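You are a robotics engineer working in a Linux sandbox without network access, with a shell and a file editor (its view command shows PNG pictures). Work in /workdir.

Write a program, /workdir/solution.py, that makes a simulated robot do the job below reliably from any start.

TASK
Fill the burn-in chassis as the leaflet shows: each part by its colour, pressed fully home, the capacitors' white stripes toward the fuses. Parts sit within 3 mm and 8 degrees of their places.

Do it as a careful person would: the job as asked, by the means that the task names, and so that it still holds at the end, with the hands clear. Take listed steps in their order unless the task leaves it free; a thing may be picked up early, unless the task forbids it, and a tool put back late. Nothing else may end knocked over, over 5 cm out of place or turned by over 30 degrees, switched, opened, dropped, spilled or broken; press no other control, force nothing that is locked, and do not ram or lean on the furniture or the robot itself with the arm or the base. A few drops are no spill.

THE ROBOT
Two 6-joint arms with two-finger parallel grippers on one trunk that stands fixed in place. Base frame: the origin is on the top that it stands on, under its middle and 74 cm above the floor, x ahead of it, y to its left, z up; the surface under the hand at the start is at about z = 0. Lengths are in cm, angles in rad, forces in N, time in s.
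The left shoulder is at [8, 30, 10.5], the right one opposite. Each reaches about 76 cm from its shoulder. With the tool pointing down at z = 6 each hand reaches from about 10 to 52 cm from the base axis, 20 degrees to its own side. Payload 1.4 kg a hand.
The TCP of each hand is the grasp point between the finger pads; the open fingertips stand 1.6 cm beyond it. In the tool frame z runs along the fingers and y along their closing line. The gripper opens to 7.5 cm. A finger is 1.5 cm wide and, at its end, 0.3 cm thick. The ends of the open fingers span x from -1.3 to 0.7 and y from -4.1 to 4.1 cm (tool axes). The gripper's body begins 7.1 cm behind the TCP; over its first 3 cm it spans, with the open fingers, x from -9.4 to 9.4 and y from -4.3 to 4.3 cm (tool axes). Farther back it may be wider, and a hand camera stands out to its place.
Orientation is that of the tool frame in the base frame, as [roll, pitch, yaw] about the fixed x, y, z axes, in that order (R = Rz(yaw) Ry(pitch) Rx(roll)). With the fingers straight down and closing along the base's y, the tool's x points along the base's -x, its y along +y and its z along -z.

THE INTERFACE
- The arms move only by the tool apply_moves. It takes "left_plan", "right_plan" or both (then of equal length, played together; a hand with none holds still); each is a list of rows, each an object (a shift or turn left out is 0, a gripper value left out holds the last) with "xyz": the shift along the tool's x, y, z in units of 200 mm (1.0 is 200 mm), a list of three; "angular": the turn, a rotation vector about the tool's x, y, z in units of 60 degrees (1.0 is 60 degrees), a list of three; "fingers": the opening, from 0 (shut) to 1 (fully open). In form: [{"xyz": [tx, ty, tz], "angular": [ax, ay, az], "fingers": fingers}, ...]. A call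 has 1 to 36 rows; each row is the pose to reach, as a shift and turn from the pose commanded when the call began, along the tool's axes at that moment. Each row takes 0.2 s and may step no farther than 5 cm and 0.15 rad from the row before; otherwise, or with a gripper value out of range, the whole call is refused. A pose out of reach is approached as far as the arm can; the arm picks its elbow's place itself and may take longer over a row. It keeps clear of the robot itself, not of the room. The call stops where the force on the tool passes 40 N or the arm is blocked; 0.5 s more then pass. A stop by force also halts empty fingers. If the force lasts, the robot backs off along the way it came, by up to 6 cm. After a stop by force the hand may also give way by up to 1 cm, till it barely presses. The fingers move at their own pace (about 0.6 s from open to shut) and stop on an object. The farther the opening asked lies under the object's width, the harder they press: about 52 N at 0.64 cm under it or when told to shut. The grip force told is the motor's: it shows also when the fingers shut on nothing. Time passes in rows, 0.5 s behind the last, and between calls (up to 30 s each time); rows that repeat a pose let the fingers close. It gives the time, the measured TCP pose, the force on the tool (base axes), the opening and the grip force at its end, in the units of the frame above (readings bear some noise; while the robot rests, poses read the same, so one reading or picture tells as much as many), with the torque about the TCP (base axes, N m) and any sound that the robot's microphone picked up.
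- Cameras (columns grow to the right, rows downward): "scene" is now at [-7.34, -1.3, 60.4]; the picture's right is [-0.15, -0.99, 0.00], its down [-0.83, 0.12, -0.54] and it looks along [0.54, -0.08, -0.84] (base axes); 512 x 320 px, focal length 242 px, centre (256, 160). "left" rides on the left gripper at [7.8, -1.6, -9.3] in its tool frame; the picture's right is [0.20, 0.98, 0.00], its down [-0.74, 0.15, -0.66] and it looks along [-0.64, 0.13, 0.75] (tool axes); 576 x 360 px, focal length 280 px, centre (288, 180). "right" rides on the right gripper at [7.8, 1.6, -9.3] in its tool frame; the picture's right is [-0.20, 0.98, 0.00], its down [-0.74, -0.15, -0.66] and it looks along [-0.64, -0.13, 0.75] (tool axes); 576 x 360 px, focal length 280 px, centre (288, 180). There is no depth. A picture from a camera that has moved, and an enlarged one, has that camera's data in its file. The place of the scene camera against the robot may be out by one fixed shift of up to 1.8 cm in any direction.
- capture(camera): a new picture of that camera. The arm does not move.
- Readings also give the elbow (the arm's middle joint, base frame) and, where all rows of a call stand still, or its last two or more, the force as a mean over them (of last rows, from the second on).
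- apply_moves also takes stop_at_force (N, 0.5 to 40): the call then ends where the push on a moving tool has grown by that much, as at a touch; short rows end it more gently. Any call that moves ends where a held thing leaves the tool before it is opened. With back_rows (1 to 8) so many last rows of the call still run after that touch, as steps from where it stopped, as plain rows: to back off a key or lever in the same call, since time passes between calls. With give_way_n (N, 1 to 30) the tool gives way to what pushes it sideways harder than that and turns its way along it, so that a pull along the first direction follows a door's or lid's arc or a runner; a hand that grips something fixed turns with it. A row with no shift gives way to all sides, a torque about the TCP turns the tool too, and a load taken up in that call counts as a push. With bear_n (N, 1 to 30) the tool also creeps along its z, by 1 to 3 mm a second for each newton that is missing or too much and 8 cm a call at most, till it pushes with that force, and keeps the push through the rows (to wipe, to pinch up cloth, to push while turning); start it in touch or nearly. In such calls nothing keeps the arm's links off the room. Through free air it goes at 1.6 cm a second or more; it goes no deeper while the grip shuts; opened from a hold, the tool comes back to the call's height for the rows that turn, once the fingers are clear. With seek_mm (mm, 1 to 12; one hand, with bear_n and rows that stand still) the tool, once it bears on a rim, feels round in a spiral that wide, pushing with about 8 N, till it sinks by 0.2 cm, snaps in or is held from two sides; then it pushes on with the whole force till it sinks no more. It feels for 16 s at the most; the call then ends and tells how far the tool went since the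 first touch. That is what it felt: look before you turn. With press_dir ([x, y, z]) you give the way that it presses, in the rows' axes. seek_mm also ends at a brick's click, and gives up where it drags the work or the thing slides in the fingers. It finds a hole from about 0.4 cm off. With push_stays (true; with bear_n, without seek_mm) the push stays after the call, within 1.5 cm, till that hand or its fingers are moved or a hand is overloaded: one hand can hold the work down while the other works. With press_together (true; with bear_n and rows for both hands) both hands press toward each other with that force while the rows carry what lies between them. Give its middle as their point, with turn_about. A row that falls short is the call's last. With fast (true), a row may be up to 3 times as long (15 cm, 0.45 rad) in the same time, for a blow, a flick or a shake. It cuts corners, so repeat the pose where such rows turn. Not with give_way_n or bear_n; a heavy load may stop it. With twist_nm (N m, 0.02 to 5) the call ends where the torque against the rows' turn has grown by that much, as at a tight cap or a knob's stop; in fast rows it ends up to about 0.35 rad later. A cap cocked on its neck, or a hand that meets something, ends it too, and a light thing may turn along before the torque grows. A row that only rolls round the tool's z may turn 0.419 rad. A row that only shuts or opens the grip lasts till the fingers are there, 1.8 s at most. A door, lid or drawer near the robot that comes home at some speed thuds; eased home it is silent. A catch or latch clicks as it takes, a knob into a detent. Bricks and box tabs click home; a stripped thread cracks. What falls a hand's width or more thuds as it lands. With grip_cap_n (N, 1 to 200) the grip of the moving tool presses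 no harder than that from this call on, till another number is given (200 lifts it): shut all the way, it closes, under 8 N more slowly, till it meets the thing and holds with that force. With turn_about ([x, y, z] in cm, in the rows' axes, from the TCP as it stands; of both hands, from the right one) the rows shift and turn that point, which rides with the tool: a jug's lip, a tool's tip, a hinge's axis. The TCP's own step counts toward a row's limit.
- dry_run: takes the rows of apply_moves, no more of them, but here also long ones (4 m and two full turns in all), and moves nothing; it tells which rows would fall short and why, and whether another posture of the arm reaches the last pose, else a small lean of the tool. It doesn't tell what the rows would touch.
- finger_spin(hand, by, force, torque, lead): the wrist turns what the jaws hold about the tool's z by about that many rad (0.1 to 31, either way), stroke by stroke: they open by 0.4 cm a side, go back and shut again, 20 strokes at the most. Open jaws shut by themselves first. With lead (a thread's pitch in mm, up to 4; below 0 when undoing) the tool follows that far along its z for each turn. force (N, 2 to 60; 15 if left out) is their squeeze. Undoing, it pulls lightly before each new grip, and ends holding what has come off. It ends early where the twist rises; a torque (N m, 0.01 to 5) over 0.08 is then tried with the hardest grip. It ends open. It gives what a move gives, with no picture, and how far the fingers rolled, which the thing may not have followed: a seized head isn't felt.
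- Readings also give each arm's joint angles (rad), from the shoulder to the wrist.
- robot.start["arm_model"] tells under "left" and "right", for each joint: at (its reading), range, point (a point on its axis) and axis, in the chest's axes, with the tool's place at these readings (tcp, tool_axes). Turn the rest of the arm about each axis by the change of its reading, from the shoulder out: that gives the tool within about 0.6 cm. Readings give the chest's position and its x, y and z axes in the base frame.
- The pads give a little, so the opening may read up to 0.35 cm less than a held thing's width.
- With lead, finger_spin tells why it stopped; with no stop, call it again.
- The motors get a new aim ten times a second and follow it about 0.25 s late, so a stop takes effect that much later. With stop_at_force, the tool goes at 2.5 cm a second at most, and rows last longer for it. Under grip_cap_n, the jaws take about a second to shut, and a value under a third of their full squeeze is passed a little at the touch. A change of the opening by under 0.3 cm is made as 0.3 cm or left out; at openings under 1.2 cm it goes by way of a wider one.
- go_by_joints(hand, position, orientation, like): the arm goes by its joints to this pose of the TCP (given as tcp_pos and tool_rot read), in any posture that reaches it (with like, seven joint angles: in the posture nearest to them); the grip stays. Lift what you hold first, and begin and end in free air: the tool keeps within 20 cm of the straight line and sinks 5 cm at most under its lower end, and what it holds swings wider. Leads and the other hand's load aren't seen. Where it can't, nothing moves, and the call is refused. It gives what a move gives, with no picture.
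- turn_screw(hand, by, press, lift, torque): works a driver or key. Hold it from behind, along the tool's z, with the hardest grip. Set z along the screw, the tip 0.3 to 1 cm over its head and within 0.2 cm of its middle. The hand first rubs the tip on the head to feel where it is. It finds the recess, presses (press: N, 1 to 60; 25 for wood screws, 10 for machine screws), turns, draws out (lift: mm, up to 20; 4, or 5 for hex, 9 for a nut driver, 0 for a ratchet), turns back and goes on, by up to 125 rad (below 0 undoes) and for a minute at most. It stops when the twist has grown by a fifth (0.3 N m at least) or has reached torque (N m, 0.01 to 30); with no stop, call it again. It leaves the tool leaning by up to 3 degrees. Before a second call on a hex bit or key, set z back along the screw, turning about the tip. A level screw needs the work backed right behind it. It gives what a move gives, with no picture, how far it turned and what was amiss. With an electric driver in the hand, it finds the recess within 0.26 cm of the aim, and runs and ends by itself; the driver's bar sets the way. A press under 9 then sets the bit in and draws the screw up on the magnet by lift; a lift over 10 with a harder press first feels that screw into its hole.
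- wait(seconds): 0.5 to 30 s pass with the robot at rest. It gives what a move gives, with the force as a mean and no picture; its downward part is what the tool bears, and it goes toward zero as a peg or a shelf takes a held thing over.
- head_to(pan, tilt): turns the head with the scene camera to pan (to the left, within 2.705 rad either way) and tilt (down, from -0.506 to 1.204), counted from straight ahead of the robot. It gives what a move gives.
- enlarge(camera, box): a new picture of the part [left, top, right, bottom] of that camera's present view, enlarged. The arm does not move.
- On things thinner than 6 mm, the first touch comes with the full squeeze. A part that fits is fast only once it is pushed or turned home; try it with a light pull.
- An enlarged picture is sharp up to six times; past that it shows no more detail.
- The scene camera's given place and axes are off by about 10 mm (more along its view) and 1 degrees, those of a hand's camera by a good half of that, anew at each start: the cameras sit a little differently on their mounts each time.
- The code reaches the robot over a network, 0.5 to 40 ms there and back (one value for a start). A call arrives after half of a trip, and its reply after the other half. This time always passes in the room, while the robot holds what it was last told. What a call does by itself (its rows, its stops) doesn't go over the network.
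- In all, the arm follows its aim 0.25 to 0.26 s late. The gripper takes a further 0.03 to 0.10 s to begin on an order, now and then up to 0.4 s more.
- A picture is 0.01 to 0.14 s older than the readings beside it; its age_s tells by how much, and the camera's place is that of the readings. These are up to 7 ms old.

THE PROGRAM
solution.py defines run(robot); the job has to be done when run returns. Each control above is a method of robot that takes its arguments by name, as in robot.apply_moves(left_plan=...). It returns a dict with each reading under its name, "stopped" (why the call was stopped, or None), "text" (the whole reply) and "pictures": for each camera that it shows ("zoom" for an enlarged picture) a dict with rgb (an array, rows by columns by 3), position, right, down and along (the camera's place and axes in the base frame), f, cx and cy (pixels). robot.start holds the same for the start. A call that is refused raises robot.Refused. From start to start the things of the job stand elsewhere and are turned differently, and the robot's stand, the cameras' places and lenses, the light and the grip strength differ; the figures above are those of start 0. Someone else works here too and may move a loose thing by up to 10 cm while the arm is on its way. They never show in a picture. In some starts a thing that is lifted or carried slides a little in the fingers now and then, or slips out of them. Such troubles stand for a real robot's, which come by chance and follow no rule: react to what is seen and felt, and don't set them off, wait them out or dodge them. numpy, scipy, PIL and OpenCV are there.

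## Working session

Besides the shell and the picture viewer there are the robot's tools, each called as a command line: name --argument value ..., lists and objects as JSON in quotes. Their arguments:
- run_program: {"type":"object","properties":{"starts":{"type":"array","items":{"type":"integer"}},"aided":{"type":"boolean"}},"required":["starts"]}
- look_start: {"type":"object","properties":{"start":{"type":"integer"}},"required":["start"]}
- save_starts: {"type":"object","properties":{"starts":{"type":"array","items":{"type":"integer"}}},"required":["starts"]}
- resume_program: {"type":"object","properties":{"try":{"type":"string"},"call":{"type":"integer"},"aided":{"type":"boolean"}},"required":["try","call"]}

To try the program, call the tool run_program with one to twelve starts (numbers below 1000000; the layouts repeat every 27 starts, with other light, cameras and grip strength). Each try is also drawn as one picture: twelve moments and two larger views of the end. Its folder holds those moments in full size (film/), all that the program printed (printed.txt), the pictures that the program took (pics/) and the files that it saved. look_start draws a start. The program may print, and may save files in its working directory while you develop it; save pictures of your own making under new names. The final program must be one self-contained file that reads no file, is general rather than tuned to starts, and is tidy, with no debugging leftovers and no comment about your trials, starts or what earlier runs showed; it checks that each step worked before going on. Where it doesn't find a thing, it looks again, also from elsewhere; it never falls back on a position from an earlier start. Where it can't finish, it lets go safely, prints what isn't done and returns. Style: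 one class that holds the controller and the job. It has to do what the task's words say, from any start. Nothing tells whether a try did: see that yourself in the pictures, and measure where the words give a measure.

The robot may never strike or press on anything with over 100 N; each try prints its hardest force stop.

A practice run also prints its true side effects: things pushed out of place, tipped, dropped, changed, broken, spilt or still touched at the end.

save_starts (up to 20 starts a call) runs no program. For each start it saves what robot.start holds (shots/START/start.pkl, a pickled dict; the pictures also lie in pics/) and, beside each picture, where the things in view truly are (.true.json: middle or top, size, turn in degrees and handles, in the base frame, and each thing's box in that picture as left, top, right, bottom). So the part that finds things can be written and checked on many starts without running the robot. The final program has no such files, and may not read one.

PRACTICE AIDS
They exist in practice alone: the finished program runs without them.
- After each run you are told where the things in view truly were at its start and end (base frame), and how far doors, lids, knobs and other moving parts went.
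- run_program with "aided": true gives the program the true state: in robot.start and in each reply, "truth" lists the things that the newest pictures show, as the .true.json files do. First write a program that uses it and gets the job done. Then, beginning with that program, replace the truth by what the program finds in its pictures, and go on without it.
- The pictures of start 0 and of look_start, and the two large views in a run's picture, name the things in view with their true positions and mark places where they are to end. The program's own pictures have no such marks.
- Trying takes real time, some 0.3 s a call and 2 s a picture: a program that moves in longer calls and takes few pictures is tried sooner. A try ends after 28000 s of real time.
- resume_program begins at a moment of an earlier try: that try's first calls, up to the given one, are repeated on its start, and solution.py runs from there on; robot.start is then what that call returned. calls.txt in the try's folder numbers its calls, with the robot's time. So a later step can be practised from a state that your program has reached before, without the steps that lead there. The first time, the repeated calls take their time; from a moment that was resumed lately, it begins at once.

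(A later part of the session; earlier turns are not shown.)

```bash
cd /workdir; ls; wc -l src/*.py; ls runs | tail -15; cat dev/mk.sh
```

```text
__pycache__
dev
pics
runs
shots
solution.py
src
start0
    18 src/00_head.py
   190 src/10_geom.py
   207 src/20_models.py
   102 src/25_hand.py
   370 src/30_vision.py
   134 src/35_find.py
   181 src/40_plan.py
   251 src/50_ctl.py
   222 src/55_cal.py
   258 src/60_plan.py
   457 src/70_job.py
     4 src/90_run.py
  2394 total
036_start24
036_start7
036_start9
037_start7
038_start7
039_start54
039_start57
039_start61
039_start65
039_start66
039_start67
039_start68
039_start69
039_start70
039_start71
#!/bin/bash
cd /workdir; if [ -z "$1" ]; then cat src/*.py > solution.py; else cat src/*.py dev/store.py dev/harness.py "$@" > solution.py; fi; python3 -m py_compile solution.py
```

```bash
cd /workdir; cat src/70_job.py src/90_run.py
```

```text
    # ------------------------------------------------------------ picking up and passing on

    def forget(self, part):
        self.loose = [other for other in self.loose if other is not part]

    def locate(self, arm, part):
        """Bring the record of a loose part up to date by the hand's camera."""
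        place = part.pose[:3, 3]
        self.loose = [other for other in self.loose if other is part or other.colour != part.colour
                      or length(other.pose[:3, 3] - place) > 2]
        view = mask_off(self.look(arm, place, 2), self.things(part) + self.screens(arm))
        found = recognise([view, part.view], place, part.colour, self.supports(place, part), self.rng, part.pose)
        if found is None or length(found.pose[:3, 3] - place) > (2 if found.shape is part.shape else 1):
            self.forget(part)
            raise RuntimeError("a part is no longer where it was")
        vars(part).update(vars(found))

    def stand_off(self, arm, tool, back):
        """The angles that keep the tool so far back from a pose, or as far as the arm can."""
        angles, margins = self.solve(arm, tool @ shift(np.linspace(-back, -3, 8)[:, None] * EZ))
        return angles[np.argmax(margins > 0.03)]

    def close_on(self, arm, part, tool):
        """Slide the open fingers over a part, from just in front of it, and shut them."""
        self.glide(arm, tool, 0.6)
        self.steer(arm, tool, GRASP_TOLERANCE, 1)
        miss = gap(np.eye(4), invert(tool) @ self.tool(arm))[:3]
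        grip = squared(part.shape, invert(self.tool(arm)) @ part.pose)
        if abs(miss[1]) > 0.6 or length(miss) > 1.0 or pad_areas(part.shape, grip) < LEAST_AREA:
            raise RuntimeError("the fingers did not get round the part")
        self.set_fingers(arm, 0)
        if abs(arm.width + PAD_GIVE - grip_widths(part.shape, grip)) > 0.4:
            raise RuntimeError("the fingers did not close on the part")
        return Record(**{**vars(part), "pose": grip})

    def check_grip(self, arm):
        """Look whether the part is between the fingers, and how it sits there."""
        part = arm.held
        view = self.look(arm, (self.tool(arm) @ part.pose)[:3, 3], 1.8)
        view.pose = arm.mount
        fit = fit_held(mask_off(view, finger_bodies(arm.width)), part, arm.width, self.rng)
        if fit.share < 0.45 or fit.shown < (0.08 if fit.share > 0.8 else 0.2):
            raise RuntimeError("the part is not seen in the fingers")
        part.pose = fit.pose

    def lift(self, arm):
        """Raise the held part straight up. One that sticks is pulled ever harder, then steadily till it creeps out."""
        start = self.tool(arm)
        self.glide(arm, shift(2.5 * EZ) @ start, 0.5)
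        for force, rows in [(8, 2), (16, 2), (24, 2)] + [(32, 30)] * 16:
            if self.tool(arm)[2, 3] - start[2, 3] > 1.1 + force / 30:
                return
            self.press(arm, arm.held.pose[:3, 3], -force, rows=rows)
        arm.held = None
        raise RuntimeError("the part is stuck")

    def pick(self, plan):
        """Look at the part from close by, take hold of it and lift it."""
        arm, part = plan.arm, plan.part
        kind, tight = (part.shape, part.colour), plan.tight
        self.park(self.other(arm))
        for _ in range(3):
            looked = plan.tool
            self.travel(arm, self.stand_off(arm, looked, entry(part.shape, plan.grip) + 3), plan.opening + 1)
            self.locate(arm, part)
            plan = self.plan_pick([arm], [part], plan.socket, looked)
            if plan is None or plan.tight > tight or part.shape is not kind[0] or part.colour != kind[1]:
                raise RuntimeError("the part does not lie as it seemed to")
            if length(gap(looked, plan.tool) * (1, 1, 1, 4, 4, 4)) < 2.5:
                break
        else:
            raise RuntimeError("the part looks different from each side")
        self.set_fingers(arm, plan.opening)
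        before = plan.tool @ shift(-(entry(part.shape, plan.grip) + 0.5) * EZ)
        self.glide(arm, before)
        self.steer(arm, before, GRASP_TOLERANCE)
        bodies = self.things(part) + self.screens(arm)
        if not still_there(mask_off(self.look(arm, part.pose[:3, 3], 1.6), bodies), part):
            self.forget(part)
            raise RuntimeError("a part is no longer where it was")
        arm.held = self.close_on(arm, part, plan.tool)
        arm.held.tries = 0
        self.forget(part)
        self.lift(arm)
        self.check_grip(arm)
        if pad_areas(part.shape, arm.held.pose) < LEAST_AREA:
            self.glide(arm, plan.tool, 0.5)
            self.release(arm, -4 * plan.tool[:3, 2])
            raise RuntimeError("the grip on the part is too weak")

    def push(self, plan):
        """Push a part that lies too close to something into the open, and look where it has got to."""
        arm, part = plan.arm, plan.part
        self.park(self.other(arm))
        self.travel(arm, self.solve(arm, shift(6 * EZ) @ plan.tool)[0], 0)
        self.locate(arm, part)
        plan = self.plan_push([arm], [part])
        if plan is None:
            raise RuntimeError("the part does not lie as it seemed to")
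        self.travel(arm, self.solve(arm, shift(4.5 * EZ) @ plan.tool)[0])
        self.glide(arm, plan.tool, 0.5)
        self.steer(arm, plan.tool, GRASP_TOLERANCE, 1)
        if length(gap(plan.tool, self.tool(arm))[:3]) > 0.6:
            raise RuntimeError("the fingers did not get behind the part")
        self.forget(part)
        self.glide(arm, shift(plan.way) @ plan.tool, 0.4)
        self.glide(arm, shift(5 * EZ - unit(plan.way)) @ self.tool(arm))
        self.survey()

    def find_offered(self, taker):
        """The pose of the part in the other hand, set right by this hand's camera if that sees it well."""
        giver = self.other(taker)
        part, pose = giver.held, self.tool(giver) @ giver.held.pose
        hands = [moved(body, self.tool(arm)) for arm in self.arms for body in hand_bodies(arm.width, [])]
        fit = fit_offered(mask_off(self.look(taker, pose[:3, 3], 1.8), hands), part, pose, self.rng)
        if fit.matched < 15 or fit.share < 0.5:
            return pose
        part.votes = part.votes + fit.votes
        return fit.pose

    def hand_over(self, giver, costs):
        """Pass the part to the other hand, by the cheapest of its grips that can be had."""
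        taker, shape = self.other(giver), giver.held.shape
        self.park(taker)
        holding, grip = self.plan_meeting(giver, costs)
        self.travel(giver, holding)
        self.check_grip(giver)
        if hand_room(shape, giver.held.pose[None], grip[None])[0, 0] < 0.1:
            raise RuntimeError("the part has slid in the fingers")
        pose = self.tool(giver) @ giver.held.pose
        self.travel(taker, self.stand_off(taker, pose @ invert(grip), 7), grip_widths(shape, grip) + 1.0)
        pose = self.find_offered(taker)
        before = pose @ invert(grip) @ shift(-(entry(shape, grip) + 0.4) * EZ)
        self.glide(taker, before)
        self.steer(taker, before, GRASP_TOLERANCE)
        offered = Record(**{**vars(giver.held), "pose": pose})
        taker.held, giver.held = self.close_on(taker, offered, pose @ invert(grip)), None
        self.release(giver, -self.tool(giver)[:3, 2] * BACK_OFF)
        self.check_grip(taker)
        self.park(giver)

    def release(self, arm, way):
        """Open the fingers a little and take them away."""
        arm.held = None
        self.relax(arm)
        self.set_fingers(arm, arm.width + 0.8)
        self.glide(arm, shift(way) @ self.tool(arm), 0.7)

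    def put_down(self, arm):
        """Lay the held part down on a free place."""
        self.park(self.other(arm))
        tool = self.plan_rest(arm)
        self.travel(arm, self.solve(arm, shift(3 * EZ) @ tool)[0])
        self.glide(arm, tool, 0.5)
        self.release(arm, 4 * EZ)

    # ------------------------------------------------------------ seating

    def sight_chassis(self, arm):
        """A view from a hand over the chassis, set in its true place by the sockets."""
        view = self.look(arm)
        if not self.align(arm, view):
            raise RuntimeError("the sockets are not seen")
        return view

    def sight_pins(self, arm, bias):
        """The true pose of the tool, and that of the pins' tips in its frame."""
        view, part = self.sight_chassis(arm), arm.held
        tool, view.pose = view.pose @ invert(arm.mount), arm.mount
        fit = refine_held(mask_off(view, finger_bodies(arm.width)), part, part.pose)
        if fit.share < 0.6 or apart(part.shape, fit.pose, part.pose) > 0.2:
            self.check_grip(arm)
        else:
            part.pose = fit.pose
        return tool, shift(bias) @ part.pose @ shift(part.shape.tips.mean(0))

    def sinking(self, arm, angles, tips, depth):
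        """The step of the shoulder alone that takes the pins so far down."""
        rate = np.diff((self.tool(arm, angles + np.outer((0, 0.01), SHOULDER)) @ tips)[:, 2, 3]) / 0.01
        return -depth / rate * SHOULDER

    def line_up(self, arm, touch, bias):
        """Hold the pins over their holes, so that lowering the arm from its shoulder takes their tips to this pose."""
        pins = arm.held.shape.tips * (1, 1, 0)
        for allowed in np.linspace(0.05, 0.12, 7):
            tool, tips = self.sight_pins(arm, bias)
            drift = self.tool(arm) @ invert(tool)
            height = (tool @ tips)[2, 3] - SOCKET_TOP
            landing = invert(drift) @ self.tool(arm, arm.angles + self.sinking(arm, arm.angles, tips, height)) @ tips
            miss = length((carry(landing, pins) - carry(touch, pins))[:, :2]).max()
            askew = length(gap(landing, touch)[3:]) > 0.7 * allowed and allowed < 0.09
            if miss < allowed and height < HOVER + 0.5 and not askew:
                break
            angles, margin = self.solve(arm, drift @ touch @ invert(tips))
            if margin < -0.03:
                raise RuntimeError("the socket is out of reach with this grip")
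            goal = self.tool(arm, angles - self.sinking(arm, angles, tips, HOVER)) @ tips
            step = self.best_step(arm, tips, goal, SEAT_TOLERANCE, 0.1 if askew else 1)
            if abs(step).max() < 0.002:
                break
            self.drive(arm, np.linspace(arm.angles, arm.angles + step, 4)[1:])
            self.relax(arm)
        return tips, height

    def sink(self, arm, tips, depth, rows):
        """Lower the pins by so much, from the shoulder alone."""
        step = self.sinking(arm, arm.angles, tips, depth)
        self.drive(arm, np.linspace(arm.angles, arm.angles + step, rows + 1)[1:])

    def try_pins(self, arm, tips, bias, force):
        """Press the pins down; gives how deep they are then seen to be in the socket."""
        self.press(arm, tips[:3, 3], force)
        tool, tips = self.sight_pins(arm, bias)
        return SOCKET_TOP - (tool @ tips)[2, 3]

    def enter(self, arm, socket):
        """Get the pins into their holes, trying a little to each side if need be."""
        bias, across = np.zeros(3), self.tool(arm)[:3, 1] * (1, 1, 0)
        for aside in np.array(FEELERS) @ [np.cross(across, EZ), across]:
            touch = shift(aside) @ self.home(socket) @ shift(arm.held.shape.half[2] * EZ)
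            tips, height = self.line_up(arm, touch, bias)
            self.sink(arm, tips, height + 0.7, 8)
            for force in ENTERING_FORCES:
                depth = self.try_pins(arm, tips, bias, force)
                if depth > 0.3:
                    return
                low = self.tool(arm)[2, 3]
                self.sink(arm, tips, -HOVER, 3)
                self.relax(arm)
                if self.tool(arm)[2, 3] > low + HOVER / 3:
                    break  # else the holes may be holding the pins back
            # The pins stood on the socket, which tells how far they are from the camera.
            sight = tips[:3, 3] - arm.mount[:3, 3]
            bias = (bias + sight * depth / (self.tool(arm)[2, :3] @ sight)).clip(-0.25, 0.25)
        raise RuntimeError("the pins do not find their holes")

    def seat(self, arm, socket):
        """Push the held part into the socket and let go of it."""
        part, kind = arm.held, KINDS[arm.held.shape.name]
        self.park(self.other(arm))
        for height in (2.0, 0.4):
            costs = self.direct_costs(arm, part, part.pose[None], socket)[:, 0]
            if costs.min() >= NEVER:
                raise RuntimeError("the part cannot be seated with this grip")
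            part.pose = part.pose @ twins(part.shape)[costs.argmin()]
            tool = shift((kind.pin + HOVER + height) * EZ) @ self.home(socket) @ invert(part.pose)
            self.travel(arm, self.solve(arm, tool)[0])
            if height > 1:
                self.sight_chassis(arm)
                self.check_grip(arm)
        self.anchor(arm)
        self.enter(arm, socket)
        self.press(arm, carry(part.pose, part.shape.tips).mean(0), *SEATING_FORCES)
        part.tries, self.placed[socket] = 0, part
        lowest = carry(self.tool(arm), finger_points(arm.width))[:, 2].min()
        self.release(arm, (SOCKET_TOP + 2 * kind.half[2] + kind.pin + 0.4 - lowest) * EZ)

    def inspect(self, arm, socket):
        """Look how the part stands in the socket; gives the hand's true pose."""
        view, part = self.sight_chassis(arm), self.placed[socket]
        tool = view.pose @ invert(arm.mount)
        view = mask_off(view, self.fittings(part) + [moved(body, tool) for body in finger_bodies(arm.width)])
        pose = fit_seated(view, part, self.home(socket))
        if pose is None:
            if part.tries > 1:
                del self.placed[socket]
            raise RuntimeError("the part does not stand in its socket")
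        part.view, part.pose = view, pose
        return tool

    def press_top(self, plan, socket, tool):
        """Press on the top of the part in the socket, toward the side that stands higher."""
        arm, part = plan.arm, self.placed[socket]
        higher = (part.pose[2, :3] / 0.07).clip(-1, 1) * 0.55 * part.shape.half * (1, 1, 0)
        goal = self.tool(arm) @ invert(tool) @ self.home(socket) @ shift(higher) @ invert(plan.grip)
        over = shift((proudness(part) + 0.4) * EZ) @ goal
        self.glide(arm, over, 0.5)
        self.steer(arm, over, GRASP_TOLERANCE)
        self.glide(arm, shift(-0.2 * EZ) @ goal, 0.25)
        self.press(arm, plan.point, *PRESSING_FORCES)
        self.glide(arm, shift(1.5 * EZ) @ goal, 0.5)

    def press_home(self, socket):
        """Press the part in the socket home with the shut fingertips, and look whether it is.

        One that had far to go may have jammed at a slant, so it is done only after a look from another side.
        """
        part = self.placed[socket]
        plan = min((self.plan_press(arm, socket) for arm in self.arms), key=lambda plan: plan.cost)
        arm, part.tries = plan.arm, part.tries + 1
        if plan.cost >= NEVER:
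            raise RuntimeError("no hand can press on the part")
        self.park(self.other(arm))
        self.travel(arm, plan.raised, 0)
        tool = self.inspect(arm, socket)
        doubtful = proudness(part) > 0.45 and part.tries < 3
        for allowed in (0.24, 0.3):
            self.press_top(plan, socket, tool)
            tool = self.inspect(arm, socket)
            if proudness(part) < allowed:
                return doubtful or self.done.add(socket)
        if part.tries > 2:
            self.loose.append(self.placed.pop(socket))
        raise RuntimeError("the part does not go home")

    # ------------------------------------------------------------ the job

    def deliver(self, arm, socket):
        """Pass the held part from hand to hand until it can be seated, ever less choosily, and seat it."""
        for passes in range(5):
            part, grip = arm.held, arm.held.pose[None]
            onward = self.indirect_costs(arm, part, grip, socket)[0]
            if self.direct_costs(arm, part, grip, socket).min() < min(onward.min() + 0.7 * passes, NEVER):
                return self.seat(arm, socket)
            self.hand_over(arm, onward + max(passes + part.tries - 1, 0) * self.rng.random(len(onward)))
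            arm = self.other(arm)
        raise RuntimeError("no grip was found that seats the part")

    def on_chassis(self, part):
        return (abs((invert(self.chassis) @ part.pose)[:2, 3]) < CHASSIS_HALF).all()

    def choose(self, socket):
        """Plan to pick up a part for the socket, or to push one clear; every third try goes the other way."""
        spares = [part for part in self.loose if self.belongs(part, socket)]
        strays = [part for part in spares if self.on_chassis(part) and self.visits(part) < 3]
        plan = self.plan_pick(self.arms, strays, socket) or self.plan_pick(self.arms, spares, socket)
        if plan is None:
            return self.plan_push(self.arms, spares)
        if plan.tight != (self.visits(plan.part) % 3 == 2):
            return self.plan_push(self.arms, [plan.part]) or plan
        return plan

    def search(self, socket):
        """Plan how to get at a part for the socket; where that fails, look again, from ever more places."""
        stops = [None, None] + [part.pose[:3, 3] for part in self.loose if part.colour == self.wanted[socket]]
        for i, place in enumerate(stops + list(TOUR)):
            if i == 1:
                self.survey()
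            if place is not None:
                self.look_closer(place)
            if socket in self.placed:
                return None
            if plan := self.choose(socket):
                return plan
        self.setbacks[socket] += 3
        raise RuntimeError(f"no part for {socket} is found within reach")

    def look_closer(self, place):
        """Look at a place on the table with a hand's camera."""
        self.loose = [part for part in self.loose if length(part.pose[:3, 3] - place) > 1]
        for arm in sorted(self.arms, key=lambda arm: arm.side * place[1]):
            self.park(self.other(arm))
            sights = self.sights(arm, place, 18, 28, 3.5)
            if len(sights):
                eyes = (self.tool(arm, sights) @ arm.mount)[:, :3, 3]
                hidden = hidden_share(self.things(), eyes, place + drum(1.5, [0.3], 6))
                self.travel(arm, sights[np.argmin(length(sights - arm.angles) + 5 * hidden)])
                return self.collect(arm, self.look(arm))

    def back_off(self, arm):
        """Get a hand into free air: parked if it is empty, else where its camera sees the part well."""
        def cramped():
            return self.headroom(arm, arm.angles[None], self.obstacles(arm), arm.width)[0] < 1.5

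        if arm.width < 0.6:
            arm.held = None
        if arm.held is None:
            if arm.opening < 0.5:
                self.set_fingers(arm, arm.width + 1.0)
            for _ in range(2):
                if cramped():
                    self.glide(arm, self.tool(arm) @ shift(-3.5 * EZ), 0.5)
            return self.park(arm)
        if cramped():
            self.lift(arm)
        sights = self.sights(arm, np.array([-12, -10 * arm.side, 0]), 22, 30, 3)
        if len(sights):
            self.travel(arm, sights[np.argmin(length(sights - arm.angles))])

    def attempt(self, step, *arguments):
        """Take a step; gives whether it went without a setback."""
        try:
            step(*arguments)
        except (RuntimeError, self.robot.Refused) as setback:
            print("Setback:", setback)
            return False
        return True

    def holder(self):
        return next((arm for arm in self.arms if arm.held), None)

    def recover(self):
        """After a setback, free both hands, and look round unless the part is still held."""
        for arm in sorted(self.arms, key=lambda arm: arm.held is not None):
            self.attempt(self.back_off, arm)
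        if self.holder() is None:
            self.attempt(self.survey)

    def advance(self, socket):
        """Do what comes next for the socket: fetch a part, bring the one that is held, or press it home."""
        if arm := self.holder():
            arm.held.tries += 1
            if arm.held.tries > 3 or socket in self.placed or not self.belongs(arm.held, socket):
                self.put_down(arm)
                return self.survey()
            self.check_grip(arm)
        elif socket not in self.placed and (plan := self.search(socket)):
            self.visited.append(plan.part.pose[:3, 3])
            self.setbacks[socket] += plan.step == self.push
            plan.step(plan)
        if self.holder():
            self.deliver(self.holder(), socket)
        if socket in self.placed:
            self.press_home(socket)

    def next_socket(self):
        """The socket to work on: one of the first step that is not done, or None."""
        left = [socket for socket in SOCKETS if socket not in self.done and self.setbacks[socket] < PATIENCE]
        arm = self.holder()
        return min(left, default=None, key=lambda socket: (
            list(KINDS).index(SOCKETS[socket][0]), not (arm and self.belongs(arm.held, socket)),
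            (socket in self.placed) == bool(arm), self.setbacks[socket] // 4))

    def fill(self):
        """Fill the sockets in the order of the leaflet's steps."""
        while (socket := self.next_socket()) is not None:
            if not self.attempt(self.advance, socket):
                self.setbacks[socket] += 1
                self.recover()

    def prepare(self):
        """Find the chassis, the leaflet and the parts, and learn where the hands truly are."""
        for arm in self.arms:
            self.anchor(arm)
        for arm in self.arms:
            self.park(arm)
        self.find_chassis()
        self.read_leaflet()
        self.survey()
        for arm in self.arms:
            self.find_mount(arm)
            self.calibrate(arm)
            self.park(arm)

    def work(self):
        """Do the job, look it over, and leave with the hands empty and clear."""
        if self.attempt(self.prepare):
            self.fill()
            self.attempt(self.survey)
            self.fill()
        for arm in self.arms:
            if arm.held:
                self.attempt(self.put_down, arm)
            self.attempt(self.park, arm)
        missing = [socket for socket in SOCKETS if socket not in self.done]
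        print("Not done: " + ", ".join(missing) if missing else "All parts are home.")


def run(robot):
    ChassisFiller(robot).work()
```

```bash
cd /workdir; cat src/00_head.py src/20_models.py src/50_ctl.py
```

```text
"""Fill the burn-in chassis as its leaflet shows.

Each part is found with the head and hand cameras, picked up however it lies, passed from
hand to hand until it is held pins down, lined up over its socket by eye and pressed home.

Lengths are in cm. The world frame lies on the table under the middle of the chassis, with x
from the fuses to the capacitors. A part's frame lies in the middle of its body, with z along
its pins and, on a capacitor, x toward the stripe.
"""
from itertools import product
from types import SimpleNamespace as Record

import cv2
import numpy as np
from scipy.optimize import least_squares
from scipy.spatial import ConvexHull
from scipy.spatial.transform import Rotation



# ---------------------------------------------------------------- the kit

SOCKET_TOP = 4.2
PANEL_TOP = 3.65
BOARD_TOP = 0.8
STRIPE = 0.48  # half the angle that a capacitor's stripe spans
DISC = 0.87  # radius of the bare metal on a capacitor's top

# half: half sizes of the body; label: those of the print on its top; pin: the length of its pins;
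# pins: x, y and half sizes of each of them.
KINDS = {
    "capacitor": Record(half=(1.24, 1.24, 1.97), bevel=0.15, pin=0.86, socket=(1.6, 1.6),
                        pins=[(x, 0, 0.08, 0.08) for x in (-0.5, 0.5)]),
    "relay": Record(half=(1.3, 1.4, 1.5), bevel=0.17, label=(0.6, 0.65), pin=1.1, socket=(1.7, 1.8),
                    pins=[(x, 0, 0.04, 0.26) for x in (-0.75, 0.75)]
                    + [(0, y, 0.26, 0.04) for y in (-0.8, 0.8)]),
    "link": Record(half=(0.6, 1.55, 1.29), bevel=0.33, label=(0.075, 0.95), pin=1.6, socket=(1.6, 1.9),
                   pins=[(0, y, 0.16, 0.16) for y in (-0.95, 0.95)]),
    "fuse": Record(half=(0.44, 1.45, 1.12), bevel=0.1, label=(0.25, 0.45), pin=1.16, socket=(1.6, 1.9),
                   pins=[(0, y, 0.04, 0.36) for y in (-0.8, 0.8)]),
}
COLOURS = {"relay": ("orange",), "link": ("red",), "capacitor": ("blue", "brown"), "fuse": ("blue", "yellow")}
# The parts that a patch of each colour may belong to.
LOOKALIKES = {"blue": [("capacitor", "blue"), ("fuse", "blue")], "red": [("link", "red")],
              "orange": [("capacitor", "brown"), ("relay", "orange")], "yellow": [("fuse", "yellow")]}
FLANGE = Record(centre=(0, 0, -0.93), half=(0.53, 1.54, 0.19))  # the rim on a fuse's top

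# The sockets, in the order of the leaflet's steps.
SOCKETS = {
    "C1": ("capacitor", 5.3, 10.8), "C2": ("capacitor", 5.3, 5.4),
    "C3": ("capacitor", 5.3, 0.0), "C4": ("capacitor", 5.3, -5.4),
    "K1": ("relay", -0.1, 8.1), "K2": ("relay", -0.1, 2.7), "K3": ("relay", -0.1, -2.7),
    "J1": ("link", 5.3, -10.8), "J2": ("link", -0.1, -10.8),
    "F1": ("fuse", -5.3, 10.8), "F2": ("fuse", -5.3, 5.4),
    "F3": ("fuse", -5.3, 0.0), "F4": ("fuse", -5.3, -5.4),
}
SOCKET_SPOTS = np.array([(x, y, SOCKET_TOP) for _, x, y in SOCKETS.values()])
HOLE_PLAY = 0.1  # how far a hole is wider than its pin on each side
CHASSIS_HALF = (8.7, 14.2)
PANEL = Record(centre=(0.09, 0, 3.57), half=(8.3, 13.81))  # the green within the chassis' white rim
HOLDERS = [(9.1, 19), (9.1, 25), (9.1, -19), (9.1, -25), (1.1, 19), (1.1, 25.5), (1.1, -19), (1.1, -25.5),
           (-6.9, 19), (-6.9, 25.5), (-6.9, -19), (-6.9, -25.5), (-12.4, 19)]

BOARD = Record(centre=(-1, 0), half=(16, 36))  # the kit board under the chassis and the holders
WORK_AREA = Record(centre=(-3, 0), half=(31, 52))  # where loose parts are looked for
TOUR = grid((8, -6, -20), (22, -22, 36, -36, 0), [1])  # where the hands' cameras look for them

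# The green panel in the leaflet's view from above: its corners as places on the chassis, the
# heights of its lower and upper edge, its width, and the standing leaflet around its middle.
PANEL_CORNERS = grid((-8.1, 8.1), (-13.5, 13.5))
PANEL_LEVELS = (2.6, 9.9)
PANEL_WIDTH = 12.9
LEAFLET = np.array([(x, y, z) for x, z in ((-3.5, 0), (10.0, 26.6), (16.0, 0)) for y in (-8.5, 33.8)])

TINT, PALE, METAL, PRINT = range(4)  # what a patch of surface looks like


def block(x, y, half, low, high):
    return corners((x, y, (low + high) / 2), (*half, (high - low) / 2))


def rounded(centre, half, bevel):
    """Points on the corners of a box with rounded edges."""
    ball = unit(grid(*[(0, 0.45, 1)] * 3)[1:]) * bevel + np.subtract(half, bevel)
    return np.concatenate([centre + ball * signs for signs in corners((0, 0, 0), (1, 1, 1))])


def spread(half, step):
    """The middles of equal pieces, about a step long, of the range from -half to half."""
    count = max(1, round(2 * half / step))
    return ((np.arange(count) + 0.5) / count * 2 - 1) * half


def box_skin(centre, half, step, look):
    """Patches on a box, as rows of position, normal, area and look."""
    faces = []
    for axis, sign in product(range(3), (-1, 1)):
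        points = grid(*[[sign * h] if i == axis else spread(h, step) for i, h in enumerate(half)])
        area = 4 * np.prod(half) / half[axis] / len(points)
        faces.append(np.c_[points + centre, np.tile([*np.eye(3)[axis] * sign, area, look], (len(points), 1))])
    return np.concatenate(faces)


def on_stripe(points, margin=0.0):
    return (abs(np.arctan2(points[:, 1], points[:, 0])) < STRIPE + margin) & (points[:, 2] < 1.35)


def part_skin(name, step):
    """Patches on a part's body, label and pins; the small ones count for more than their area."""
    kind = KINDS[name]
    skin = box_skin((0, 0, 0), kind.half, step, TINT)
    if name == "capacitor":
        radius, _, half = kind.half
        ends = skin[(skin[:, 5] != 0) & (length(skin[:, :2]) < radius)]
        ends[(ends[:, 2] < 0) & (length(ends[:, :2]) < DISC), 7] = PALE
        angle, z = grid(spread(np.pi, step / radius), spread(half, step)).T
        out = np.c_[np.cos(angle), np.sin(angle)]
        area = np.full(len(z), 4 * np.pi * radius * half / len(z))
        skin = np.r_[ends, np.c_[out * radius, z, out, 0 * z, area, 0 * z]]
        skin[on_stripe(skin), 7] = PALE
        label = skin[:0]
    else:
        label = box_skin((0, 0, 0), (*kind.label, kind.half[2]), step * 0.8, PRINT)
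        label = label[label[:, 5] < 0]
        label[:, 6] = 0.09 * skin[:, 6].sum() / len(label)
    pins = [box_skin((x, y, kind.half[2] + kind.pin / 2), (hx, hy, kind.pin / 2), step * 0.8, METAL)
            for x, y, hx, hy in kind.pins]
    pins = np.concatenate(pins)
    pins[:, 6] *= np.clip(0.25 * skin[:, 6].sum() / pins[:, 6].sum(), 1, 5)
    return np.r_[skin, label, pins]


def ring_marks(centre, radius, normal, count):
    """The edge of a round mark, as rows of position, direction into the mark and normal."""
    out = drum(1, [0], count)
    return np.c_[centre + out * radius, -out, np.tile(normal, (count, 1))]


def oblong_marks(centre, half, normal, step):
    """The edge of an oblong mark, in the same form."""
    rim = box_skin(centre, (*half, 1e-3), step, 0)
    rim = rim[rim[:, 5] == 0]
    return np.c_[rim[:, :3], -rim[:, 3:6], np.tile(normal, (len(rim), 1))]


def look_alike_turns(name):
    """The turns that leave a part's outline nearly the same; the first is no turn."""
    if name == "capacitor":
        spins = about(EY, [[0], [np.pi]]) @ about(EZ, np.arange(24) * np.pi / 12)
    else:
        spins, half = Rotation.create_group("O").as_matrix().round(), KINDS[name].half
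        spins = spins[abs(abs(spins) @ half - half).max(1) < 0.4]
        spins = spins[np.argsort(-np.trace(spins, 0, 1, 2))]
    return rigid(spins.reshape(-1, 3, 3))


def part_shape(name):
    """What the cameras and the planner know of a kind of part."""
    kind = KINDS[name]
    radius, _, half = kind.half
    pieces, marks = [rounded((0, 0, 0), kind.half, kind.bevel)], np.zeros((0, 9))
    body = corners((0, 0, 0), kind.half)
    if name == "fuse":
        pieces.append(rounded(FLANGE.centre, FLANGE.half, kind.bevel))
    if name == "capacitor":
        body = drum(radius, (-half, half))
        pieces = [np.concatenate([
            drum(radius - kind.bevel * (1 - np.cos(a)), np.array([-1, 1]) * (half - kind.bevel * (1 - np.sin(a))), 48)
            for a in np.linspace(0, np.pi / 2, 4)])]
        marks = ring_marks(-half * EZ, DISC, -EZ, 36)
        marks = marks[~on_stripe(marks, 0.2)]
        for sign, z in product((-1, 1), np.linspace(-1.6, 1.0, 20)):
            out, along, _ = about(EZ, sign * STRIPE).T
            marks = np.r_[marks, [[*out * radius + z * EZ, *-sign * along, *out]]]
        for sign, r in product((-1, 1), np.linspace(DISC + 0.1, radius - 0.1, 4)):
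            out, along, _ = about(EZ, sign * STRIPE).T
            marks = np.r_[marks, [[*out * r - half * EZ, *-sign * along, *-EZ]]]
    if name == "link":
        marks = oblong_marks(-half * EZ, kind.label, -EZ, 0.1)
    pins = np.concatenate([block(x, y, (hx, hy), half, half + kind.pin) for x, y, hx, hy in kind.pins])
    skin = part_skin(name, 1.1)
    skin = skin[skin[:, 7] <= PALE]
    return Record(name=name, turns=look_alike_turns(name), half=np.array(kind.half), pieces=pieces, marks=marks, body=solid(body),
                  pins=solid(pins), coarse=part_skin(name, 0.42), fine=part_skin(name, 0.14),
                  probes=np.r_[body, skin[:, :3]], area=skin[:, 6].sum() / 4,
                  thin=2 * max(kind.pins[0][2:]) + 0.35, gloss=0.9 if name == "capacitor" else 0.6,
                  tips=np.array([(x, y, half + kind.pin) for x, y, _, _ in kind.pins]))


def chassis_shape():
    """The white sockets with their holes, on the green panel."""
    pieces, marks = [], [oblong_marks(PANEL.centre, PANEL.half, EZ, 0.5)]
    xy = grid(spread(CHASSIS_HALF[0] - 0.3, 0.9), spread(CHASSIS_HALF[1] - 0.3, 0.9))
    white = np.zeros(len(xy), bool)
    for name, x, y in SOCKETS.values():
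        kind = KINDS[name]
        pieces.append(block(x, y, kind.socket, PANEL_TOP, SOCKET_TOP))
        white |= (abs(xy - (x, y)) < kind.socket).all(1)
        for px, py, hx, hy in kind.pins:
            centre = np.array([x + px, y + py, SOCKET_TOP])
            if hx == hy:
                marks.append(ring_marks(centre, hx + HOLE_PLAY, EZ, 10))
            else:
                marks.append(oblong_marks(centre, (hx + HOLE_PLAY, hy + HOLE_PLAY), EZ, 0.25))
    skin = np.c_[xy, np.where(white, SOCKET_TOP, PANEL_TOP), np.tile([*EZ, 0.8], (len(xy), 1)),
                 np.where(white, PALE, TINT)]
    return Record(name="chassis", pieces=pieces, marks=np.concatenate(marks), coarse=skin, gloss=0)


def home_pose(socket):
    """The pose on the chassis of a part that is fully home in the socket."""
    name, x, y = SOCKETS[socket]
    return rigid(DOWN, (x, y, SOCKET_TOP + KINDS[name].half[2]))


def chassis_bodies():
    blocks = [block(x, y, KINDS[name].socket, 0, SOCKET_TOP) for name, x, y in SOCKETS.values()]
    return [solid(points) for points in blocks + [block(0, 0, CHASSIS_HALF, 0, PANEL_TOP)]]


SHAPES = {name: part_shape(name) for name in KINDS}
CHASSIS = chassis_shape()
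CHASSIS_BODIES = chassis_bodies()
GROUND = [solid(block(0, 0, (90, 90), -5, 0)), solid(block(*BOARD.centre, BOARD.half, -1, BOARD_TOP))]
HOLDER_BODIES = [solid(block(x, y, (1.9, 1.6) if (x, y) == HOLDERS[2] else (1.6, 1.9), 0, 2.6)) for x, y in HOLDERS]


class ChassisFiller:
    """The controller of both arms and the job. A setback is raised as a RuntimeError."""

    def __init__(self, robot):
        self.robot = robot
        self.rng = np.random.default_rng(1)
        start = robot.start
        chest = rigid(np.array(start["chest axes"]).T, start["chest position"])
        self.head = Record(name="scene", pose=None, gains=np.ones(3), lens=start["pictures"]["scene"])
        self.arms = []
        for name, side in (("left", -1), ("right", 1)):
            self.arms.append(Record(
                name=name, side=side, chain=make_chain(start["arm_model"][name], chest), gains=np.ones(3),
                lens=start["pictures"][name], sense=np.zeros(6), opening=OPEN, held=None, sightings=[]))
        self.read(start)
        for arm in self.arms:
            arm.mount = invert(forward(arm.chain, arm.q)[0]) @ camera_pose(arm.lens)
            arm.rest = inverse(arm.chain, PARKING[arm.name])[0]
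        self.stand = np.eye(4)
        self.errors = np.zeros(len(ERROR_SIZES))
        self.set_errors(self.errors)
        self.chassis = None
        self.leaflet = []
        self.wanted = {}  # the colour for each socket
        self.loose = []
        self.visited = []  # each place to which a hand has been sent for a part
        self.placed = {}  # the part in each socket
        self.done = set()  # the sockets whose parts are home
        self.setbacks = dict.fromkeys(SOCKETS, 0)
        self.tables = {}
        self.meetings = None

    def other(self, arm):
        return self.arms[arm is self.arms[0]]

    # ------------------------------------------------------------ joint control

    def read(self, reply):
        """Take in the readings of a reply."""
        for arm in self.arms:
            spin = Rotation.from_euler("xyz", reply[arm.name + "_tool_rot"]).as_matrix()
            arm.q = inverse(arm.chain, rigid(spin, reply[arm.name + "_tcp_pos"]))[0]
            arm.angles = arm.q - PLAY * arm.sense
            arm.width = reply[arm.name + "_width"]
            arm.force = np.array(reply[arm.name + "_wrist_force"])

    def anchor(self, arm):
        """Command the pose that the arm is in, so that later rows start from a known pose."""
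        arm.aim = np.clip(arm.q, arm.chain.low + 0.01, arm.chain.high - 0.01)
        pose = forward(arm.chain, arm.aim)[0]
        try:
            self.read(self.robot.go_by_joints(
                hand=arm.name, position=pose[:3, 3].tolist(),
                orientation=Rotation.from_matrix(pose[:3, :3]).as_euler("xyz").tolist()))
            arm.adrift = False
        except self.robot.Refused:
            arm.aim, arm.adrift = arm.q, True

    def play(self, arm, aims, opening=None, **options):
        """Send the joints through these aims; a move that is cut short is a setback."""
        path = [arm.aim]
        for aim in np.clip(aims, arm.chain.low + 0.005, arm.chain.high - 0.005):
            poses = forward(arm.chain, np.linspace(path[-1], aim, 9))[0]
            steps = gap(poses[:-1], poses[1:])
            rows = 8 * max(length(steps[:, :3]).max() / 4.6, length(steps[:, 3:]).max() / 0.14)
            path += list(np.linspace(path[-1], aim, int(rows) + 2)[1:])
        while len(path) > 1:
            poses = forward(arm.chain, np.array(path[:37]))[0]
            steps = gap(np.eye(4), invert(poses[0]) @ poses[1:])
            steps = steps[np.maximum.accumulate(length(steps[:, 3:])) < 2.9]  # under half a turn a call
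            plan = [{"xyz": (step[:3] / 20).tolist(), "angular": (step[3:] * 3 / np.pi).tolist()} for step in steps]
            if opening is not None:
                arm.opening = min(opening, OPEN)
                plan[0]["fingers"] = arm.opening / OPEN
            reply = self.robot.apply_moves(**{arm.name + "_plan": plan}, **options)
            self.read(reply)
            path = path[len(plan):]
            arm.aim = path[0]
            if reply["stopped"] or "out of reach" in reply["text"] or "would meet" in reply["text"]:
                for each in self.arms:  # a stop changes the commanded pose of both hands
                    self.anchor(each)
                raise RuntimeError(reply["stopped"] or "the arm fell short")

    def drive(self, arm, path, opening=None):
        """Take the links along a path of angles, each aim leading by what friction holds back."""
        aims, aim, reached = [], arm.aim, arm.angles
        for angles in path:
            moving = abs(angles - reached) > 0.001
            arm.sense = np.where(moving, np.sign(angles - reached), arm.sense)
            reached = np.where(moving, angles, reached)
            aim = np.where(moving, angles + arm.sense * (friction_lag(arm.chain, angles) + PLAY), aim)
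            aims.append(aim)
        self.play(arm, aims + [aim], opening)

    def relax(self, arm):
        """Aim each joint at where it is, so that it does not creep on."""
        self.play(arm, [arm.q])

    def set_fingers(self, arm, opening):
        self.play(arm, [arm.aim], opening)

    def tool(self, arm, angles=None):
        """The tool's pose in the world, now or at the given angles."""
        angles = arm.angles if angles is None else angles
        return arm.base @ forward(arm.chain, angles + arm.offsets)[0] @ arm.tip

    def solve(self, arm, poses):
        """The angles for tool poses in the world, and how far these are from a limit."""
        angles, spare = inverse(arm.chain, invert(arm.base) @ poses @ invert(arm.tip))
        angles = angles - arm.offsets
        margins = np.minimum(angles - arm.chain.low, arm.chain.high - angles) - (0, 0, 0, 0, 0.25, 0)
        return angles, np.minimum(margins.min(-1), spare / 19)

    def glide(self, arm, goal, step=1.0):
        """Take the tool straight toward a pose, so many cm a row, as far as the arm reaches."""
        start = self.tool(arm)
        way = gap(start, goal)
        count = int(max(length(way[:3]), length(way[3:]) * 12) / step) + 1
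        angles, margins = self.solve(arm, nudge(start, np.arange(1, count + 1)[:, None] / count * way))
        within = np.flatnonzero(margins > -0.05)
        if not len(within):
            raise RuntimeError("the pose is out of reach")
        self.drive(arm, angles[:within[-1] + 1])

    def press(self, arm, point, *forces, rows=2):
        """Push a point of the tool straight down with each of the forces for so many rows, then ease off."""
        try:
            for force in forces:
                spot = carry(forward(arm.chain, arm.q)[0], [point])[0]
                aim = arm.q - force * jacobian(arm.chain, arm.q, spot)[2] / STIFFNESS
                self.play(arm, np.r_[np.linspace(arm.aim, aim, 6)[1:], [aim] * rows])
            self.relax(arm)
        except RuntimeError:
            pass  # the robot has eased off by itself; what the push did is looked at next

    def best_step(self, arm, grip, goal, tolerance, caution=1):
        """The step of the joints that most surely takes what rides at the grip to the goal.

        Each joint that moves adds its scatter, so with caution a small step is left to the finest joints.
        """
        pose = self.tool(arm) @ grip
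        rates = gap(pose, self.tool(arm, arm.angles + 1e-4 * np.eye(6)) @ grip).T * 1e4 / tolerance[:, None]
        error = gap(pose, goal) / tolerance
        choices = grid(*[(0, 1)] * 6)
        steps = np.linalg.pinv(rates * choices[:, None], 1e-6) @ error
        misses = length(steps @ rates.T - error) ** 2 + caution * choices @ (length(rates.T) * SCATTER) ** 2
        ends = arm.angles + steps
        allowed = (((ends > arm.chain.low + 0.02) & (ends < arm.chain.high - 0.02)) | (choices == 0)).all(1)
        return steps[np.argmin(misses + 1e6 * ~(allowed & (abs(steps).max(1) < 0.3)))]

    def steer(self, arm, goal, tolerance, tries=2):
        """Bring the tool to a nearby pose, within the tolerance of each coordinate if it can."""
        for _ in range(tries):
            if length(gap(self.tool(arm), goal) / tolerance) < 1.5:
                break
            step = self.best_step(arm, np.eye(4), goal, tolerance)
            if step.any():
                self.drive(arm, np.linspace(arm.angles, arm.angles + step, 3)[1:])

    # ------------------------------------------------------------ what stands where, and routes through it

    def hand(self, arm, angles=None):
        """The bodies of the gripper and of what it holds, now or at the given angles."""
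        bodies = hand_bodies(arm.width, [arm.side]) + (part_bodies(arm.held) if arm.held else [])
        return [moved(body, self.tool(arm, angles)) for body in bodies]

    def limbs(self, arm, angles=None):
        lines = limb_points(arm.chain, (arm.angles if angles is None else angles) + arm.offsets)
        return [limb_body(carry(arm.base, line)) for line in lines]

    def frame(self, arm):
        """What stands still around the robot itself."""
        return [moved(body, arm.base) for body in (TRUNK, AISLE)]

    def home(self, socket):
        return self.chassis @ home_pose(socket)

    def loose_bodies(self, without=None):
        return [body for part in self.loose if part is not without for body in part_bodies(part)]

    def fittings(self, without=None):
        """The leaflet and the parts in their sockets."""
        return self.leaflet + [moved(part.shape.body, self.home(socket))
                               for socket, part in self.placed.items() if part is not without]

    def furniture(self):
        """What stands on the kit board, besides the parts."""
        return HOLDER_BODIES + [moved(body, self.chassis) for body in CHASSIS_BODIES]

    def things(self, without=None):
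        """The table and all that is on it, if need be without one part."""
        if self.chassis is None:
            return []
        return GROUND + self.furniture() + self.fittings(without) + self.loose_bodies(without)

    def obstacles(self, arm):
        other = self.other(arm)
        return self.things() + self.frame(arm) + self.hand(other) + self.limbs(other)

    def room_among(self, arm, angles, bodies, width):
        """How far the arm, with what it holds, is from the bodies at each of these angles."""
        points = [finger_points(width), bulk_points([arm.side])]
        points += [body.points for body in part_bodies(arm.held)] if arm.held else []
        hand = distance(bodies, carry(self.tool(arm, angles), np.concatenate(points)), 6.0).min(-1)
        limbs = limb_points(arm.chain, angles + arm.offsets)[:, 1:].reshape(len(angles), -1, 3)
        return np.minimum(hand, distance(bodies, carry(arm.base, limbs), 6.0 + LIMB).min(-1) - LIMB)

    def headroom(self, arm, angles, bodies, width=OPEN):
        """How far the arm is from the bodies, and its hand from the arm itself, at each of these angles."""
        return np.minimum(self.room_among(arm, angles, bodies, width), own_room(arm.chain, angles))

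    def route(self, arm, goal, width):
        """Angles to pass through, so that the arm gets to the goal clear of everything."""
        bodies, start, up = self.obstacles(arm), arm.angles, -SHOULDER
        routes = [[start + a * up, goal + b * up] for a, b in product((0, 0.12, 0.25, 0.45), repeat=2)]
        routes += [[start + 0.15 * up, (start + goal) / 2 + 0.3 * up + detour, goal + 0.15 * up]
                   for detour in self.rng.normal(size=(30, 6)) * (0.25, 0.25, 0.3, 0.4, 0.3, 0.3)]
        routes = [np.clip([start, *vias, goal], arm.chain.low + 0.02, arm.chain.high - 0.02) for vias in routes]
        best, least = None, np.inf
        for vias in sorted(routes, key=lambda vias: (abs(np.diff(vias, axis=0)) @ (3, 3, 2, 1, 1, 1)).sum()):
            angles = np.concatenate([np.linspace(a, b, int(abs(b - a) @ (30, 30, 20, 12, 10, 6) / 1.5) + 2)
                                     for a, b in zip(vias, vias[1:])])
            room = self.headroom(arm, angles, bodies, width)
            poses = self.tool(arm, angles)
            gone = np.cumsum(np.r_[0, length(gap(poses[:-1], poses[1:]) * (1, 1, 1, 8, 8, 8))])
            needed = np.minimum(room[0] + 0.2 * gone, room[-1] + 0.2 * (gone[-1] - gone)).clip(max=2.8)
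            if (needed - room).max() < least:
                best, least = vias, (needed - room).max()
            if least < 0.3:
                break
        if least > 2:
            raise RuntimeError("there is no clear way")
        return best[1:]

    def travel(self, arm, goal, opening=None):
        """Take the arm to these angles through free air."""
        vias = self.route(arm, goal, max(arm.width, opening or 0))
        self.drive(arm, np.repeat(vias, 2, axis=0)[:-1], opening)
        if arm.adrift:
            self.anchor(arm)

    def park(self, arm):
        if abs(arm.rest - arm.angles).max() > 0.05:
            self.travel(arm, arm.rest)

    def parked(self, arm):
        """The bodies of an arm once it is parked."""
        foot = moved(solid(drum(7.5, (0, 20), centre=arm.chain.points[0, :2])), arm.base)
        return self.hand(arm, arm.rest) + self.limbs(arm, arm.rest) + [foot]
```

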